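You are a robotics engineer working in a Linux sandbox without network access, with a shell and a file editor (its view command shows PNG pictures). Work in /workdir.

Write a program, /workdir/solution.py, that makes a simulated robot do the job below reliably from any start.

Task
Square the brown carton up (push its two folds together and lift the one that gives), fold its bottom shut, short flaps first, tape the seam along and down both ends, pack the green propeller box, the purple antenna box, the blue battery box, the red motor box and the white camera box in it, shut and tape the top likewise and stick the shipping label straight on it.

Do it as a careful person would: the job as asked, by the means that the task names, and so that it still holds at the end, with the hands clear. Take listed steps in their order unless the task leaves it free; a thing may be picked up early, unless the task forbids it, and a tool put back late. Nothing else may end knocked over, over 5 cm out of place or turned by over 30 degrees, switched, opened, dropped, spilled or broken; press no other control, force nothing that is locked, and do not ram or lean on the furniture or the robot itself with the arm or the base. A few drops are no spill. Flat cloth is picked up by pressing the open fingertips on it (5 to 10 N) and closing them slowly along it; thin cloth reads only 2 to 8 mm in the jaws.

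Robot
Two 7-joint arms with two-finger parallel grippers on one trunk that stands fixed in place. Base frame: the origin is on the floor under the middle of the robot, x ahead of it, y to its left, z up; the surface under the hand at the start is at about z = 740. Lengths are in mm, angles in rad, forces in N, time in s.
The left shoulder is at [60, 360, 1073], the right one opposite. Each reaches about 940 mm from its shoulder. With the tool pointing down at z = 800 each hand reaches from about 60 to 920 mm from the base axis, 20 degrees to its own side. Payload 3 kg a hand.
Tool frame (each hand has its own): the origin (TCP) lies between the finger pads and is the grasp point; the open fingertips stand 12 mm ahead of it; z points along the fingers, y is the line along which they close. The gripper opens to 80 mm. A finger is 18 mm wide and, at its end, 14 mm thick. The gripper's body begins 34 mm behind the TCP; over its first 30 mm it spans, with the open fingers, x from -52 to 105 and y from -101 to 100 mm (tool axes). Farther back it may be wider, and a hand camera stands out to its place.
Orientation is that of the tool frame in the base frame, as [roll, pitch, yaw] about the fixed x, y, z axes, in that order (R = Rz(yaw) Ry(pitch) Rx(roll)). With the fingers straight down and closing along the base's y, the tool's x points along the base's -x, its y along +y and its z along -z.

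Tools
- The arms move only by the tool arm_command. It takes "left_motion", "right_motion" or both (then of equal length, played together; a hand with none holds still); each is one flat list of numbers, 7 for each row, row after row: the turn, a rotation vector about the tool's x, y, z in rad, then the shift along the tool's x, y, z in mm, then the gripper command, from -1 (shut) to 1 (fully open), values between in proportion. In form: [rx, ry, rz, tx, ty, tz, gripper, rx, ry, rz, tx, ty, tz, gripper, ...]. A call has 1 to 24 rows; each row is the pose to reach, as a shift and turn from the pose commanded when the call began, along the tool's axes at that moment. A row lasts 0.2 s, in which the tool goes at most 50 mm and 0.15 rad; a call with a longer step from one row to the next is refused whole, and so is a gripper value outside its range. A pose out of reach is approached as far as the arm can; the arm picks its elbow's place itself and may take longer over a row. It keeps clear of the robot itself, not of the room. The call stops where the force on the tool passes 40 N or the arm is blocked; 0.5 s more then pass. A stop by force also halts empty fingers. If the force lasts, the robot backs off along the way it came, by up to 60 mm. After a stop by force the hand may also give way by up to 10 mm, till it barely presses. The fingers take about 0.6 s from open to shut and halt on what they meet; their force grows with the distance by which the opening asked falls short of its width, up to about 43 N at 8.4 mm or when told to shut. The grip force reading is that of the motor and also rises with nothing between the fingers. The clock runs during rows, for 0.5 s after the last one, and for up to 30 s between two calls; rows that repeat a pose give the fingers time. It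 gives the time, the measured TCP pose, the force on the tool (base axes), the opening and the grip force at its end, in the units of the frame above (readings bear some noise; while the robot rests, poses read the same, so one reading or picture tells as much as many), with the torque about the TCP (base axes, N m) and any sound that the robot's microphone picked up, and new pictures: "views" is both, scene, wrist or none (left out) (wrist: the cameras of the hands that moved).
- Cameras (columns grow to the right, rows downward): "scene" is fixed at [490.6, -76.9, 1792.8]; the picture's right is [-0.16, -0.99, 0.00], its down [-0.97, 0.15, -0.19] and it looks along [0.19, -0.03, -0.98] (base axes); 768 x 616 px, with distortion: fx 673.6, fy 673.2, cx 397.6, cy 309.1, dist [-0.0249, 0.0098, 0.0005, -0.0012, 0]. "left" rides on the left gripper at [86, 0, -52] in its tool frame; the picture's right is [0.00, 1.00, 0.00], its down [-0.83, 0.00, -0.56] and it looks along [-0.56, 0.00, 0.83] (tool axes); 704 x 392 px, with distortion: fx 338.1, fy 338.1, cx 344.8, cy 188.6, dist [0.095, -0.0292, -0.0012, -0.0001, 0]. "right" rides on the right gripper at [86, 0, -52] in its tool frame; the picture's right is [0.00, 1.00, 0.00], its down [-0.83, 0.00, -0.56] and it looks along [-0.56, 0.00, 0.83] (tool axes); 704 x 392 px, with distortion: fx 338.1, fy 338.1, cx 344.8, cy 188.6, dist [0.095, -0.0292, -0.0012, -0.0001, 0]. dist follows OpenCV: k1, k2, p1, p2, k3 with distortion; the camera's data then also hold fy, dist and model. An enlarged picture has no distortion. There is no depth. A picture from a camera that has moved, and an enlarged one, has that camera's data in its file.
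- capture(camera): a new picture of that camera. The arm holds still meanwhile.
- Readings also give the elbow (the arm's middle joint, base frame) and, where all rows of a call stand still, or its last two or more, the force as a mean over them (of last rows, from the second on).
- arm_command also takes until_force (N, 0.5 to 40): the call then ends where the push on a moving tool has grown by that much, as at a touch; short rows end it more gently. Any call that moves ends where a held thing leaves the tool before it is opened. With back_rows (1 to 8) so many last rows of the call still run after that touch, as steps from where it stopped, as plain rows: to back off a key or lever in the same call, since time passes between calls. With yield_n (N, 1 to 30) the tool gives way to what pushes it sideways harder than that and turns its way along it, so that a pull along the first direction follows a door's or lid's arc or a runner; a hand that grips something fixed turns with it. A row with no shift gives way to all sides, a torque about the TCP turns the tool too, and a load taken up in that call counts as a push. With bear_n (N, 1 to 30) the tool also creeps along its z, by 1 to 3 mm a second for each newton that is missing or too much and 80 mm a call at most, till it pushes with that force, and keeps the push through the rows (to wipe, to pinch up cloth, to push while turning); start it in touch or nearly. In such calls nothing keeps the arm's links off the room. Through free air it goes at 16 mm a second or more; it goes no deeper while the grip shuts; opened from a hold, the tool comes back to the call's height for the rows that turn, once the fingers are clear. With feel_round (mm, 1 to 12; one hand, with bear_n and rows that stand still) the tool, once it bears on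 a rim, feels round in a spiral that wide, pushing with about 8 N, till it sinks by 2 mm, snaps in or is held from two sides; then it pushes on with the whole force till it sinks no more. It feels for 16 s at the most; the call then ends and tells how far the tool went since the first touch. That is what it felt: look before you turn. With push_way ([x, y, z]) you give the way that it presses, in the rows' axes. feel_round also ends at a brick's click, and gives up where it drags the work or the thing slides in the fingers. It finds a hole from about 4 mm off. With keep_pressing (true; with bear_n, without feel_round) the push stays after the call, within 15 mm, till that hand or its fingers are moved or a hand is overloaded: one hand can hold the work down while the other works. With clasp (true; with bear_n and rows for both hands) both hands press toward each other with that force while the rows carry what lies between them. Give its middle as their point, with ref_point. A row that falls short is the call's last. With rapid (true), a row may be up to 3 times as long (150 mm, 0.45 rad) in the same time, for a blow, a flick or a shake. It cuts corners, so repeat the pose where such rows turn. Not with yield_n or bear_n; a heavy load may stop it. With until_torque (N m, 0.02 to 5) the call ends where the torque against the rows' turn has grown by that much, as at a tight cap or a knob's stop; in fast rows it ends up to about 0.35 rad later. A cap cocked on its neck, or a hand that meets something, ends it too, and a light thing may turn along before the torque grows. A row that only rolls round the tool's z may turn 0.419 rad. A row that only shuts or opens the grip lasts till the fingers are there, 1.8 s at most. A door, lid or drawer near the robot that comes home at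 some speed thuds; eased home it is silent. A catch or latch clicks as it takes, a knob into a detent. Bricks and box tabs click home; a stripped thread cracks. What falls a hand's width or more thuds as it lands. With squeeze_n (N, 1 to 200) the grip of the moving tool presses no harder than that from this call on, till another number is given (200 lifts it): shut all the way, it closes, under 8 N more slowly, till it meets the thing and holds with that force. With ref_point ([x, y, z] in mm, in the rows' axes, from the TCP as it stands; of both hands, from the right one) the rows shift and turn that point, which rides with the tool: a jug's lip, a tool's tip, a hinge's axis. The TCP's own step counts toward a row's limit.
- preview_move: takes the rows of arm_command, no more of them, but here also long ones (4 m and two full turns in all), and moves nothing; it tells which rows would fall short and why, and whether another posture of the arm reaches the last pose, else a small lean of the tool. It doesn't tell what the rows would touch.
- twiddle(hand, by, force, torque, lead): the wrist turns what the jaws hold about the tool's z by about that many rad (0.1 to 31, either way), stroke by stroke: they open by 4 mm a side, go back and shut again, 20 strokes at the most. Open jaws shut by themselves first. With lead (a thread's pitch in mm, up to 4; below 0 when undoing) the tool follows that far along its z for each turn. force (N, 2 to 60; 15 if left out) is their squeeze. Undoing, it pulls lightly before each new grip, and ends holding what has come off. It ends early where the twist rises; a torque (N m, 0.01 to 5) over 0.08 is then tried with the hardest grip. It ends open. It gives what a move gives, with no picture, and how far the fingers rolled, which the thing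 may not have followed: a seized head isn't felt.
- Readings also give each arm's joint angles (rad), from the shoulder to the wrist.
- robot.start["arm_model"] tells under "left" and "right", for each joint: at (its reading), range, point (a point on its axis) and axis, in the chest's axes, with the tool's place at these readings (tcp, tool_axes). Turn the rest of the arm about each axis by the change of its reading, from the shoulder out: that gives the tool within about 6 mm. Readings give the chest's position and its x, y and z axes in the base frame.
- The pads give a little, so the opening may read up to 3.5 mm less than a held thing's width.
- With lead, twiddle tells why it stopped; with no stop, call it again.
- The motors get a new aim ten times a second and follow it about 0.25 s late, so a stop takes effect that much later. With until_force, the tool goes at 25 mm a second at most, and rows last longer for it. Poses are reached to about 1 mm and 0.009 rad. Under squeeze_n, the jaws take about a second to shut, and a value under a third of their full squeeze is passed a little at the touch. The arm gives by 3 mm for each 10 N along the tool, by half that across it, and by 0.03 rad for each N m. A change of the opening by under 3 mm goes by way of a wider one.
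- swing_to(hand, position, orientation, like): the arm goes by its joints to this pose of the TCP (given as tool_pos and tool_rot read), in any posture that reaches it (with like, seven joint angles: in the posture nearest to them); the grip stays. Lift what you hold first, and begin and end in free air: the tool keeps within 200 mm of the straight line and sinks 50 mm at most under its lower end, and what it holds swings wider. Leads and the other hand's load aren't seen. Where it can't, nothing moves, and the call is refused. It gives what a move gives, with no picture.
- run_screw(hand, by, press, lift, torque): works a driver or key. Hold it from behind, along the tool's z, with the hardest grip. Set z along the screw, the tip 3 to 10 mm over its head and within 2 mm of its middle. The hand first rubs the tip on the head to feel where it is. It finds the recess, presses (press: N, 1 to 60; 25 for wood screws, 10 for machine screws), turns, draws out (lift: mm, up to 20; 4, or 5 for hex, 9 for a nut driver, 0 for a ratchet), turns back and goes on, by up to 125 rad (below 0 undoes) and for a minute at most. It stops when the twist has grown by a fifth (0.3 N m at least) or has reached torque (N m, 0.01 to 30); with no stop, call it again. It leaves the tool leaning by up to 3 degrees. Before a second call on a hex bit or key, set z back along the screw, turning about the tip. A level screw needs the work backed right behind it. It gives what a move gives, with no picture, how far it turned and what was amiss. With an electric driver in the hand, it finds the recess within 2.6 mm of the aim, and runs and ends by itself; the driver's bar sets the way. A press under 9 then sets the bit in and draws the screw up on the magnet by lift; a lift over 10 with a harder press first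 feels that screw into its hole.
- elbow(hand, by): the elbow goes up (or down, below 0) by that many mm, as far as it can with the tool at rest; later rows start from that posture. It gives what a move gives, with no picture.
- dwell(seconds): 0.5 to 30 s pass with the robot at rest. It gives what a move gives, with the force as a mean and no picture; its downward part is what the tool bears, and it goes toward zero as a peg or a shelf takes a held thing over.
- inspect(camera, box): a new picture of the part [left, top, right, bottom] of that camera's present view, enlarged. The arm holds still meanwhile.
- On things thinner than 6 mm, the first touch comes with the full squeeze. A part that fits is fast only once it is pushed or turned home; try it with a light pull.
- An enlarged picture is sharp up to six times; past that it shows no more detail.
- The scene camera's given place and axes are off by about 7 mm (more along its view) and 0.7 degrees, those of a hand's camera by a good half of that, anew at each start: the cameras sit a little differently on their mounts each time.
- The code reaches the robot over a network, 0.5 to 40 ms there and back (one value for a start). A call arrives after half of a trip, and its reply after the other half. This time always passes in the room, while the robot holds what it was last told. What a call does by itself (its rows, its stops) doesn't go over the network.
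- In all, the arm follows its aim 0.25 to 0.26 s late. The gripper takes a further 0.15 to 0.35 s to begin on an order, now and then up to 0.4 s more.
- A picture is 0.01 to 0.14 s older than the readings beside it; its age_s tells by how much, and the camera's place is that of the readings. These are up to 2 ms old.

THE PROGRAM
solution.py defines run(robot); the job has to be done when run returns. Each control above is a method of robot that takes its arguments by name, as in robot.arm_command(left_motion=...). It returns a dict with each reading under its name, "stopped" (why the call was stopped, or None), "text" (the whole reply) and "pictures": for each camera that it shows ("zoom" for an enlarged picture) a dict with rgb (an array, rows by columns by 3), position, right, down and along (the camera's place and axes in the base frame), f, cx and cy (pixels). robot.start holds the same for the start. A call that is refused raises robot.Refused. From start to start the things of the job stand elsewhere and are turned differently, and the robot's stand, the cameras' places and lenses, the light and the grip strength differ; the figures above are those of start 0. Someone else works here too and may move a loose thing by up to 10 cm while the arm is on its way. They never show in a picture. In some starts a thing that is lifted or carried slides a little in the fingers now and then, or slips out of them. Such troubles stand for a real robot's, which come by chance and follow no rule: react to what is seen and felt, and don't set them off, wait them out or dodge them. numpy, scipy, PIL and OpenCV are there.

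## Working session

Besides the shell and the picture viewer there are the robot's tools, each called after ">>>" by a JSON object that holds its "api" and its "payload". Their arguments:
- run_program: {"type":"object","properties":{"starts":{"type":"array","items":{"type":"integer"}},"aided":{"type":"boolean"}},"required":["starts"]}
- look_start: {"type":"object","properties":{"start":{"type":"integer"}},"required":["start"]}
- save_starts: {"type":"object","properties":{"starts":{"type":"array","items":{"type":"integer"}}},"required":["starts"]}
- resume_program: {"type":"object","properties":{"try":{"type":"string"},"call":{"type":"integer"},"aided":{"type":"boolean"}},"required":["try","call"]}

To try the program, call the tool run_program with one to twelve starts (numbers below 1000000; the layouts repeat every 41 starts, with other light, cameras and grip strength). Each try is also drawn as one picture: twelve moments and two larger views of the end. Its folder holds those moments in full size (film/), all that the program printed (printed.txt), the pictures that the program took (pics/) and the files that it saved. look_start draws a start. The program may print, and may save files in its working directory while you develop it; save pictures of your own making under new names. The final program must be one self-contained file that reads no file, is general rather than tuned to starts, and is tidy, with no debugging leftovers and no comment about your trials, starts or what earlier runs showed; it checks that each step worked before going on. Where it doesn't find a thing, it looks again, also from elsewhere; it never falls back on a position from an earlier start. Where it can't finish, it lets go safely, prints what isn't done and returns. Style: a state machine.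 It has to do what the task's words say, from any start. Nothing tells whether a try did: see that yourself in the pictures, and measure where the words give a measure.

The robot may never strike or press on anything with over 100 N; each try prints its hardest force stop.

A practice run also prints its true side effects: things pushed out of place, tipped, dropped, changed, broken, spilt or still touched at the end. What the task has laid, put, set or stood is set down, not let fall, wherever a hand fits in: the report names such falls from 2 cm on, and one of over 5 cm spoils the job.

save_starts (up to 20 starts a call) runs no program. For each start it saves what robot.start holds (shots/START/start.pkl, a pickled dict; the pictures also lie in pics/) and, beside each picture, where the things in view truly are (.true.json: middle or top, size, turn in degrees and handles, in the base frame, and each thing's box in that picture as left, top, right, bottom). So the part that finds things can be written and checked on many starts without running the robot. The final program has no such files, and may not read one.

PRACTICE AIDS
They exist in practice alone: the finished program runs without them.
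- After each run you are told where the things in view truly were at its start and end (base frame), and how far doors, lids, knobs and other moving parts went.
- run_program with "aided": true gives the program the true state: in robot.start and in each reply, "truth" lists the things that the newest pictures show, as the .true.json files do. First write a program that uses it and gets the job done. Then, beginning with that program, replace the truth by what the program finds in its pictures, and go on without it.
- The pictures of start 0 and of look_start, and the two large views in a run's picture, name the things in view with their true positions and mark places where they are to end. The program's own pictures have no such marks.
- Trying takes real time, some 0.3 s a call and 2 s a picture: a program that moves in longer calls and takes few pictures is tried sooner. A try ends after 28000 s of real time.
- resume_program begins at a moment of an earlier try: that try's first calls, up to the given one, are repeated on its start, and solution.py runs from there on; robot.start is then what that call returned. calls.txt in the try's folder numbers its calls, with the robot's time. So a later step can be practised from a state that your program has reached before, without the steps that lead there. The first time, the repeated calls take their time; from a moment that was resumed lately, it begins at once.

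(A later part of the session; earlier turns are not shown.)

```bash
cd /workdir; sed -n '/^def refine/,/^def find_table_edge/p' src/30_vision.py; grep -h "^311 " runs/053_start10/log.txt | cut -c1-260; grep -h "TEXT" runs/053_start*/log.txt | grep -v " elbow " | wc -l
```

```text
def refine(make, views, place, extra=(), extra_spans=(), screens=(), span=None):
    """Fit a shape's place, and the further parameters of its maker, from a near guess."""
    shape = make(*extra)
    size = np.abs(shape.lines[..., :2]).max()
    span = span or shape.spacing

    def lines_of(values):
        return Place(*values[:3]).all(make(*values[3:]).lines)

    def samples_of(view, values):
        return visible_edges(view, make(*values[3:]), Place(*values[:3]), screens)

    values = align(lines_of, [*place, *extra], [span, span, np.degrees(span / size), *extra_spans], views, samples_of)
    place, extra = Place(*values[:3]), tuple(values[3:])
    return Fit(place, extra, *judge(make(*extra), place, views, screens))


def merit(fit):
    return (fit.edges + fit.colour) * min(1.0, .3 + fit.seen)


def calibrate(view, origin, axes, opening):
    """How the hand's camera truly sits, from its view of the pads: a shift in the tool's axes and a roll.

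    Also gives how well the pads' outline was matched.
    """
    pads = pads_shape(opening)
    which, share = sample_lines(pads, 1.0)
    local = points_on(pads, which, share)
    points = origin + local @ axes.T
    pixels, normals, bins = view.crossings(points, unit(np.diff(pads[which], axis=1)[:, 0]) @ axes.T)
    middles = view.project(origin + np.outer(np.sign(local[:, 1]), Y * (opening / 2 + 3)) @ axes.T)
    outward = 2.5 * normals * np.sign(((pixels - middles) * normals).sum(1, keepdims=True))
    shifts = np.array(list(itertools.product(np.arange(-14, 14.1), repeat=3)))
    trials = view.project(points - (shifts @ axes.T)[:, None])
    bright = np.where(view.valid, view.tones()[2], np.nan)
    contrast = np.clip(bright[view.index(trials + outward)] - bright[view.index(trials - outward)], -.8, .8)
    guess = shifts[np.argmax(np.nan_to_num(contrast, nan=.2).mean(1))]

    def lines_of(values):
        return view.eye + (origin + (pads - values[:3]) @ axes.T - view.eye) @ rot(view.axes[:, 2], values[3])

    values = align(lines_of, [*guess, 0], [1.5, 1.5, 1.5, 1], [view], lambda *_: (which, share))
    pixels = view.project(points_on(lines_of(values), which, share))
    return values[:3], values[3], view.edges_at(pixels[:, None], bins).mean()


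def best_fit(make, views, guesses, **options):
    fits = [refine(make, views, guess, **options) for guess in guesses]
    return max(fits, key=merit, default=None)


def find_near(shape, views, place, screens=()):
    return refine(lambda: shape, views, search(shape, views, place, 16, np.arange(-6, 7, 3), screens, keep=1)[0],
                  screens=screens)


def patches(views, colour, z, least, most):
    """Places on the table where patches of a colour and of about the right size are seen."""
    found = []
    for view in views:
        for point, size in view.blobs(colour, z, least):
            on_table = 200 < point[0] < 1150 and -850 < point[1] < 750
            if size < most and on_table and all(np.linalg.norm(point - p) > 20 for p in found):
                found.append(point)
    return found


def showing(views, point):
    return [v for v in views if v.valid[v.index(v.project(point))]]


def find_box(views, colour, size, screens=()):
    length, width, height = size
    shape, fits = box_shape(colour, size), []
    turns = np.arange(0, 90 if length == width else 180, 7.5)
    for point in patches(views, colour, TABLE + height / 2, .2 * length * width, 4 * length * width):
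        near = showing(views, point)
        guesses = search(shape, near, Place(*point[:2], 0), 20, turns, screens, keep=2)
        fits.append(best_fit(lambda: shape, near, guesses, screens=screens))
    return max(fits, key=merit, default=None)


def find_gun(views, screens=()):
    shape, fits = gun_shape(), []
    for hub in patches(views, 'red', TABLE + 54, 2500, 9000):
        near = showing(views, hub)
        poses = [Place(*hub[:2], yaw).moved(-36, -8) for yaw in range(-180, 180, 5)]
        pose = max(poses, key=lambda p: sum(colour_score(v, colour_probes(v, shape, p), p, np.zeros((1, 3)))[0]
                                            for v in near))
        guesses = search(shape, near, pose, 15, np.arange(-6, 7, 3), screens, keep=1)
        fits.append(best_fit(lambda: shape, near, guesses, screens=screens))
    return max(fits, key=merit, default=None)


def find_feeder(views):
    shape, fits = feeder_shape(), []
    for point in patches(views, 'white', LABEL_HEIGHT, 1500, 12000):
        near = showing(views, point)
        if any(v.colour_at('dark', circle(*point, 55)).mean() > .35 for v in near):
            fits.append(best_fit(lambda: shape, near, search(shape, near, Place(*point[:2], 0), 25,
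                                                             np.arange(-180, 180, 8), keep=2)))
    return max(fits, key=merit, default=None)


def find_large(shape, views, about, radius, turns):
    """Find a large thing in a wide area: roughly first, then finely."""
    return max((find_near(shape, views, rough) for rough in search(shape, views, about, radius, turns, keep=4)),
               key=merit)


def find_table_edge(views):
311 t595  tape:1888>roll:1871 | (l F[-1.0, 0.0, 14.0]) | R [556.5, -74.2, 1036.5] F[0.6, 0.2, 5.3] o21.8 q[-0.81, 0.94, 1.17, 1.92, 0.7, 1.31, 1.08] TEXT time: 595.2 left_tool_pos: [449.1, -141.8, 856.7] left_tool_rot: [-3.14, 0.002, -2.611] left_contact_force
12
```

```bash
cd /workdir; sed -n '/^def find_table_edge/,/^def area_inside/p' src/30_vision.py;  sed -n '/^def align/,/^def refine/p' src/30_vision.py; grep -h "TEXT" runs/053_start*/log.txt | grep -v " elbow " | sed -E 's/ \|.*TEXT.*left_elbow: \[[^]]*\]/ /' | cut -c1-170
```

```text
def find_table_edge(views):
    """The x of the table's near edge, where the floor's colour gives way to the wood's."""
    xs = np.arange(100, 560, 4)
    points = np.array([[(x, y, TABLE) for y in range(-600, 400, 20)] for x in xs], float)
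    wood = np.mean([view.colour_at('wood', points).mean(1) for view in views], axis=0)
    return float(xs[np.argmax(np.correlate(wood, np.repeat([-1, 1], 10), 'valid')) + 10])


def support(views, lines, blocks, spacing):
    """How many samples of these lines lie on edges, less a toll for each one in sight."""
    which, share = sample_lines(lines, spacing)
    points, tangents = points_on(lines, which, share), unit(np.diff(lines[which], axis=1)[:, 0])
    total = 0.0
    for view in views:
        pixels, normals, bins = view.crossings(points, tangents)
        free = in_sight(view, points, blocks) & view.valid[view.index(pixels)]
        if free.any():
            across = pixels[free, None] + normals[free, None] * np.linspace(-1.5, 1.5, 4)[:, None]
            total += (view.edges_at(across, bins[free]).max(1) - .25).sum()
    return total


def find_flaps(views, attitude, place, flaps, skew):
    """The angles of the upper flaps, each tried over its whole range; a hidden one keeps its guess."""
    flaps = list(flaps)
    for k in (2, 3, 0, 1):
        def score(angle):
            blocks = placed(carton_shape(attitude, flaps[:k] + [angle] + flaps[k + 1:], skew).blocks, place)
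            return support(views, blocks[k].edges(), blocks, 8) - 2 * min(1, abs(angle - flaps[k]) / 30)
        flaps[k] = max(np.arange(-100, 101, 3), key=score)
    return flaps


def find_carton(views, attitude, about, flaps, skew, radius):
    """Fit the opened carton; the fit's further parameters are the four flaps and the skew."""
    def make(*extra):
        return carton_shape(attitude, extra[:4], extra[4])

    shape = make(*flaps, skew)
    guesses = [about]
    if radius > 30:
        guesses = search(shape, views, about, radius, np.arange(-30, 31, 5))
    guesses = [search(shape, views, guess, 17, np.arange(-6, 7, 3), keep=1)[0] for guess in guesses]
    fit = best_fit(make, views, guesses, extra=(*flaps, skew), extra_spans=(10, 10, 10, 10, 8))
    if attitude != 'lying':
        flaps = find_flaps(views, attitude, fit.place, fit.extra[:4], fit.extra[4])
        fit = refine(make, views, fit.place, (*flaps, fit.extra[4]), (4, 4, 4, 4, 3), span=5)
    return fit


def area_inside(view, colour, place):
def align(lines_of, values, spans, views, samples_of):
    """Refine parameters till the lines that they give lie on the pictures' edges.

    The first three parameters are searched together and the others one by one, in narrowing ranges.
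    """
    values, spans = np.array(values, float), np.array(spans, float)
    grid = np.array(list(itertools.product(np.linspace(-1, 1, 9), repeat=3)))
    line = np.linspace(-1, 1, 25)
    for scale in (1, .45, .18, .06):
        lines = lines_of(values)
        nudged = [lines_of(values + .01 * d) for d in np.diag(spans)]
        profiles, slopes = [], []
        for view in views:
            which, share = samples_of(view, values)
            points = points_on(lines, which, share)
            pixels, normals, bins = view.crossings(points, unit(lines[which, 1] - lines[which, 0]))
            inside = view.valid[view.index(pixels)]
            if inside.sum() < 5:
                continue
            slope = np.column_stack([((view.project(points_on(n, which, share)) - pixels) * normals).sum(1)
                                     for n in nudged])[inside] * 100 * scale
            reach = np.abs(slope[:, :3]).sum(1).mean() * 2 + 2
            offsets = np.linspace(-reach, reach, 81)
            profile = view.edges_at(pixels[inside, None] + normals[inside, None] * offsets[:, None], bins[inside])
            blur = max(.4, np.abs(slope[:, :3]).max(1).mean() / 7) * 40 / reach
            profiles.append(cv2.GaussianBlur(profile, (2 * int(3 * blur + 1) + 1, 1), blur))
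            slopes.append(slope * 40 / reach)
        if not profiles:
            break
        profile, slope = np.concatenate(profiles), np.concatenate(slopes)
        rows = np.arange(len(profile))

        def best(trials):
            columns = np.clip(trials @ slope.T + 40.5, 0, 80).astype(np.int32)
            return trials[np.argmax(profile[rows, columns].mean(1) - 1e-4 * (trials ** 2).sum(1))]

        step = best(np.pad(grid, ((0, 0), (0, len(values) - 3))))
        for k in range(3, len(values)):
            step = best(step + np.outer(line, np.eye(len(values))[k]))
        values += step * spans * scale
    return values


def judge(shape, place, views, screens=()):
    """How well edges and colours agree with the shape at this place, and how much of it the best view shows."""
    edges, colours, seen = [], [], []
    for view in views:
        which, share = visible_edges(view, shape, place, screens)
        points = place.all(points_on(shape.lines, which, share))
        pixels, normals, bins = view.crossings(points, unit(np.diff(shape.lines[which], axis=1)[:, 0]) @ place.axes.T)
        inside = view.valid[view.index(pixels)]
        if inside.sum() > 5:
            across = pixels[inside, None] + normals[inside, None] * np.linspace(-1, 1, 3)[:, None]
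            edges.append(view.edges_at(across, bins[inside]).max(1).mean())
            colours.append(colour_score(view, colour_probes(view, shape, place, screens), place, np.zeros((1, 3)))[0])
            seen.append(inside.mean())
    if not seen:
        return 0.0, 0.0, 0.0
    weights = np.square(seen)
    return np.average(edges, weights=weights), np.average(colours, weights=weights), max(seen)


def refine(make, views, place, extra=(), extra_spans=(), screens=(), span=None):
184 t359  spread:1944>locate_carton:1513>pictures_from:1489>travel:1486>travel:1215  left hand out of reach, 
186 t360  let_go:1655>withdraw:1641  left hand out of reach, 
189 t363  let_go:1655>travel:1211>rise:1187  left hand out of reach,
350 t676  tape:1888>roll:1871  right_tool_pos: [549.7, -94.5,
311 t595  tape:1888>roll:1871  right_tool_pos: [556.5, -
122 t222  tape:1880  right_tool_pos: [732.2, -44
158 t285  tape:1880  right_tool_pos: [732.9, -43
148 t285  tape:1888>roll:1871  right_tool_pos: [534.3, -1
180 t358  flip:1932>carry:1628>both:1616  left hand out of reach,
181 t359  flip:1932>carry:1628>both:1616  left hand out of reach, a
187 t367  let_go:1655>travel:1211>rise:1187  left hand out of reach,
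188 t367  assess:1759>locate_carton:1513>pictures_from:1489>travel:1486>travel:1211>rise:1187  left hand out of reach,
```

```bash
cd /workdir; python - <<'EOF'
import re,glob
for f in sorted(glob.glob('runs/05[23]_*/log.txt')+glob.glob('runs/048_*/log.txt')):
    out=[]
    for l in open(f):
        for h,q in re.findall(r'\| ([LR]) \[[^|]*? q(\[[^]]*\])',l):
            q=eval(q)
            if abs(q[2])>1.5 and ('travel' in l): out.append('%s%s:%s%s(%.1f,%.1f)'%(h,l.split()[0],l.split()[2][:5],'^' if 'rise' in l else '',q[2],q[1]))
    print(f[5:-8],' '.join(out))
EOF
```

```text
048_start10 R70:stand(-1.7,-0.5) R77:asses^(-2.2,-0.9)
048_start17 L75:asses^(1.9,1.1) L76:asses(1.8,0.7) L79:fold_^(1.9,0.7) L80:fold_(2.3,0.1) L84:fold_^(2.1,0.1) L85:fold_(2.0,0.1) L88:turn:(2.2,0.7)
048_start21 L129:asses^(1.9,0.6) L130:asses(1.9,0.6) L133:fold_^(1.9,0.6) L134:fold_(2.3,0.1) L138:fold_^(2.0,0.0) L139:fold_(1.9,0.1) L142:turn:(2.2,0.7) L150:turn:(1.9,0.2) L153:fold_(1.9,0.4) L154:fold_(1.8,0.1) L162:let_g^(1.8,-0.2) L163:let_g(2.3,0.6) L164:let_g(2.3,0.6)
048_start3 L65:asses^(2.2,0.4)
052_start0 
052_start10 L48:asses^(2.2,0.3) L49:asses(2.4,0.2) R114:let_g(-2.2,0.3) R115:fold_(-2.3,0.6)
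052_start17 L75:asses^(1.9,1.1) L76:asses(1.9,0.7) L79:fold_^(1.9,0.7) L80:fold_(2.3,0.1) L84:fold_^(2.1,0.0) L85:fold_(2.0,0.1) L88:fold_(2.3,0.1) L92:fold_^(2.1,0.1) L93:fold_(1.9,0.2) L96:turn:(2.2,0.7) L104:turn:(1.9,0.2) L107:fold_(1.9,0.4) L108:fold_(1.8,0.2) L113:fold_^(1.9,0.4)
052_start3 L81:asses^(2.1,0.5) L82:asses(2.3,0.3)
053_start0 L172:asses^(2.0,0.4) L173:asses(1.6,0.6) L176:sprea^(1.7,0.6) L177:sprea(2.0,-0.2) L178:elbow(2.6,-0.1) L183:sprea^(2.0,0.7) L184:sprea(1.6,1.3) L189:let_g^(1.7,1.2) R303:fold_(2.0,0.9) R373:check(2.2,0.8) R374:check(2.2,0.8) R377:peel:^(2.3,0.9)
053_start10 R261:fold_(2.0,1.1) R340:let_g(1.9,0.7) R341:let_g(1.9,0.7) R342:fold_(2.0,0.7)
053_start17 
053_start3 L81:asses^(2.0,0.5) L82:asses(2.3,0.3)
```

```bash
cd /workdir; wc -l src/*; cat src/10_geometry* src/20_shapes*
```

```text
   139 src/10_geometry.py
   117 src/20_shapes.py
   524 src/30_vision.py
   296 src/40_paths.py
   159 src/50_arms.py
   189 src/60_planning.py
   616 src/70_job.py
  2040 total
"""Erect a flat carton, tape its bottom, pack five boxes, tape its top and label it.

Lengths are in mm, angles in degrees and forces in N, in the robot's base frame.
The file has five parts: geometry, shapes of the things, vision, arms, and the job's state machine.
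"""
import functools
import itertools
import math
from collections import Counter, namedtuple

import cv2
import numpy as np
from scipy.spatial.transform import Rotation

# ---------------------------------------------------------------- geometry

X, Y, Z = np.eye(3)
TABLE = 740.0
HANDS = ('left', 'right')
SIDE = {'left': 1, 'right': -1}


def unit(v):
    v = np.asarray(v, float)
    return v / np.linalg.norm(v, axis=-1, keepdims=True)


def rot(axis, degrees):
    """The matrix of a turn about a unit axis."""
    x, y, z = axis
    c, s = math.cos(math.radians(degrees)), math.sin(math.radians(degrees))
    k = 1 - c
    return np.array([[c + x * x * k, x * y * k - z * s, x * z * k + y * s],
                     [x * y * k + z * s, c + y * y * k, y * z * k - x * s],
                     [x * z * k - y * s, y * z * k + x * s, c + z * z * k]])


def wrap(angle, period=360):
    return (angle + period / 2) % period - period / 2


def at_height(point, z):
    return np.array([point[0], point[1], z], float)


class Place(namedtuple('Place', 'x y yaw')):
    """A place and heading on the table. Calling it maps local x, y and the height z to the base frame."""

    @property
    def axes(self):
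        cos, sin = math.cos(math.radians(self.yaw)), math.sin(math.radians(self.yaw))
        return np.array([[cos, -sin, 0], [sin, cos, 0], [0, 0, 1]])

    @property
    def xy(self):
        return np.array([self.x, self.y])

    def __call__(self, x=0.0, y=0.0, z=0.0):
        return self.all(np.array([x, y, z], float))

    def all(self, points):
        return points @ self.axes.T + [self.x, self.y, 0]

    def local(self, point):
        return (np.asarray(point) - self()) @ self.axes

    def moved(self, x=0.0, y=0.0, turn=0.0):
        return Place(*self(x, y)[:2], self.yaw + turn)

    def toward(self, other, share):
        return Place(*(np.array(self) + (np.array(other) - self) * share))

    def gap(self, other):
        return float(np.linalg.norm(self.xy - other.xy))


class Block:
    """A cuboid, given by its centre, half sizes and axes."""

    def __init__(self, centre, half, axes=np.eye(3), colour=None):
        self.centre, self.half = np.asarray(centre, float), np.asarray(half, float)
        self.axes, self.colour = axes, colour

    @classmethod
    def spanning(cls, xs, ys, zs, colour=None):
        ends = np.sort(np.array([xs, ys, zs], float))
        return cls(ends.mean(1), (ends[:, 1] - ends[:, 0]) / 2, colour=colour)

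    def carried(self, origin, axes):
        return Block(origin + axes @ self.centre, self.half, axes @ self.axes, self.colour)

    def grown(self, by):
        return Block(self.centre, np.maximum(self.half + by, 0.1), self.axes, self.colour)

    def corners(self):
        return self.centre + (CORNERS * self.half) @ self.axes.T

    def edges(self):
        return self.corners()[EDGES]

    def distance(self, points):
        """Signed distance of points from the surface."""
        out = np.abs((points - self.centre) @ self.axes) - self.half
        return np.linalg.norm(np.maximum(out, 0), axis=-1) + np.minimum(out.max(-1), 0)

    def blocks_sight(self, eye, points, reach=1.0):
        """Whether the lines from the eye to the points pass through, within that share of their length."""
        start, way = (eye - self.centre) @ self.axes, (points - eye) @ self.axes
        way = np.where(np.abs(way) < 1e-9, 1e-9, way)
        a, b = (-self.half - start) / way, (self.half - start) / way
        enter, leave = np.minimum(a, b).max(-1), np.maximum(a, b).min(-1)
        return (enter < leave) & (enter < reach) & (leave > 0)


CORNERS = np.array(list(itertools.product((-1, 1), repeat=3)))
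EDGES = np.array([(i, i | bit) for i in range(8) for bit in (1, 2, 4) if not i & bit])


def sample_lines(lines, spacing):
    """Points along line segments, as (segment number, share of its length)."""
    counts = np.round(np.linalg.norm(lines[:, 1] - lines[:, 0], axis=1) / spacing).astype(int)
    which = np.repeat(np.arange(len(lines)), counts)
    share = (np.arange(len(which)) - np.repeat(np.cumsum(counts) - counts, counts) + 0.5) / counts[which]
    return which, share


def points_on(lines, which, share):
    return lines[which, 0] + (lines[which, 1] - lines[which, 0]) * share[:, None]


def outline(corners):
    corners = np.asarray(corners, float)
    return list(zip(corners, np.roll(corners, -1, 0)))


def circle(x, y, z, radius, count=20):
    turn = np.linspace(0, 2 * np.pi, count, endpoint=False)
    return np.column_stack([x + radius * np.cos(turn), y + radius * np.sin(turn), np.full(count, z)])


# ---------------------------------------------------------------- shapes of the things

CARD = 3.6                      # thickness of the card
HALF_LONG, HALF_SHORT = 106.8, 76.8     # from the carton's middle to the middle of a wall
FLAP = 75.0
LONG_HINGE, SHORT_HINGE = 50.5, 46.9    # from half the walls' height to the flaps' hinges
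MIDDLE = {'inverted': TABLE + 126.2, 'upright': TABLE + 52.2}    # half the walls' height
BOXES = {'green': (104, 36, 24), 'purple': (88, 28, 26), 'blue': (72, 38, 32),
         'red': (44, 44, 34), 'white': (40, 40, 32)}
LABEL_HEIGHT = TABLE + 75
GUN_HEIGHT = TABLE + 29


class Shape:
    """What a thing looks like about its place: solid blocks, further edges and spots of known colour."""

    def __init__(self, blocks=(), lines=(), spots=(), hull=None, spacing=8):
        self.blocks, self.spots, self.spacing = list(blocks), list(spots), spacing
        self.lines = np.concatenate([b.edges() for b in blocks] + [np.reshape(lines, (-1, 2, 3))])
        self.hull = self.blocks if hull is None else hull


def box_shape(colour, size):
    length, width, height = size
    return Shape([Block([0, 0, TABLE + height / 2], [length / 2, width / 2, height / 2], colour=colour)], spacing=4)


def flat_shape():
    """The folded carton: the short panel lies on top at +y, the long one at -y."""
    low, high = TABLE + 7.5, TABLE + 12
    lines = [([-125.5, -180, high], [125.5, -180, high]), ([-122, 180, low], [122, 180, low])]
    for s in (-1, 1):
        lines += [([s * 125.5, -180, high], [s * 125.5, 28, high]), ([s * 122, 32, high - 2], [s * 122, 180, low])]
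        lines += [([s * 52, y, high - 1], [s * 122, y, high - 1]) for y in (28, 28, 32, 32)]
    inside = [(x, y, high) for x in (-105, 0, 105) for y in (-160, -60, 80, 160)]
    return Shape(lines=lines, spots=[('brown', np.array(inside, float))],
                 hull=[Block.spanning((-126, 126), (-183, 183), (TABLE, high + 1))])


def carton_shape(attitude, flaps=(0, 0, 0, 0), skew=0.0):
    """The opened carton, its long walls along x when it stands and along y when it lies.

    The upper flaps at -x, +x, -y and +y, the first four blocks, are bent inward by the given angles.
    """
    lean = rot(Z, -skew)
    sides = [(X * s * HALF_LONG, lean @ rot(Z, 90 - 90 * s), 73, SHORT_HINGE) for s in (-1, 1)]
    sides += [(lean @ Y * s * HALF_SHORT, rot(Z, 90 * s), 105, LONG_HINGE) for s in (-1, 1)]
    below = 0 if attitude == 'upright' else FLAP
    blocks = []
    for (centre, axes, half, hinge), angle in zip(sides, flaps):
        bent = rot(Y, -angle)
        blocks.append(Block(Z * hinge + bent @ Z * FLAP / 2, (CARD / 2, half, FLAP / 2), bent).carried(centre, axes))
    for centre, axes, half, hinge in sides:
        blocks.append(Block(centre - Z * below / 2, (CARD / 2, half + 2, hinge + below / 2), axes))
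    if attitude == 'lying':
        middle = TABLE + CARD / 2 + HALF_SHORT * np.cos(np.radians(skew))
        return Shape([b.carried(Z * middle, np.column_stack([Y, Z, X])) for b in blocks], spacing=10)
    return Shape([b.carried(Z * MIDDLE[attitude], np.eye(3)) for b in blocks], spacing=10)


def gun_shape():
    """The tape gun on its side, nose along +x."""
    top = TABLE + 54
    handle = Block.spanning((-152, -25), (-28.6, -6.6), (GUN_HEIGHT - 13, GUN_HEIGHT + 13), 'red')
    lines = outline(circle(36, 8, top, 54)) + outline(circle(36, 8, top, 37)) + outline(circle(142, -51, top, 12, 10))
    spots = [('red', circle(36, 8, top, 27, 12)), ('orange', circle(36, 8, top, 46, 12))]
    hull = [handle, Block.spanning((-50, 154), (-64, -15), (TABLE, top + 4)),
            Block.spanning((-18, 90), (-15, 62), (TABLE, top + 4))]
    return Shape([handle], lines, spots, hull, spacing=6)


def feeder_shape():
    """The label on its feeder, the free end at -x."""
    body = Block.spanning((-18, 88), (-58, 58), (TABLE, LABEL_HEIGHT - 1.5))
    label = Block.spanning((-50, 50), (-31, 31), (LABEL_HEIGHT - 0.2, LABEL_HEIGHT), 'white')
    beside = [(x, y, LABEL_HEIGHT) for x, y in ((0, 45), (0, -45), (40, 45), (40, -45), (70, 35), (70, 0), (70, -35))]
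    return Shape([body, label], spots=[('dark', np.array(beside))], spacing=6,
                 hull=[Block.spanning((-27, 91), (-60, 60), (TABLE, LABEL_HEIGHT)), label])


def label_shape(z):
    return Shape([Block([0, 0, z], [50, 31, .1], colour='white')], spacing=5)


def board_shape():
    """The instruction board, its foot along y at x = 0."""
    axes = rot(Y, 28)
    face = Block(Z * TABLE + axes @ [1, 0, 148], (1, 210, 148), axes, 'white')
    return Shape([face], spacing=12, hull=[face.grown(2), Block.spanning((100, 193), (-210, 210), (TABLE, TABLE + 200))])


def shirts_shape():
    pile = Block.spanning((-122, 122), (-108, 108), (TABLE, TABLE + 62), 'orange')
    return Shape([pile], spacing=15, hull=[pile.grown(6)])


def pads_shape(opening):
    """Edges of the dark finger pads, in the tool's frame."""
    lines = []
    for s in (-1, 1):
        face, back = s * (opening / 2 + 2), s * (opening / 2 + 9.2)
        lines += [([9.2, back, 9.3], [9.2, back, -4.3]), ([9.2, back - s * .3, -4.3], [-9.2, back - s * .3, -4.3]),
                  ([9.2, face, 10], [9.2, back - s, 10]), ([-9.2, face, -4.3], [-9.2, back, -4.3])]
    return np.array(lines, float)


def finger_blocks(opening):
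    """The fingers, a little enlarged, in the tool's frame."""
    blocks = []
    for s in (-1, 1):
        face = opening / 2
        blocks += [Block.spanning((-11, 11), (s * (face - 2), s * (face + 16)), (-8, 13)),
                   Block.spanning((-12, 12), (s * (face + 4), s * (face + 22)), (-14, -2)),
                   Block.spanning((-12, 12), (s * (face + 6), s * (face + 29)), (-36, -9))]
    return blocks
```

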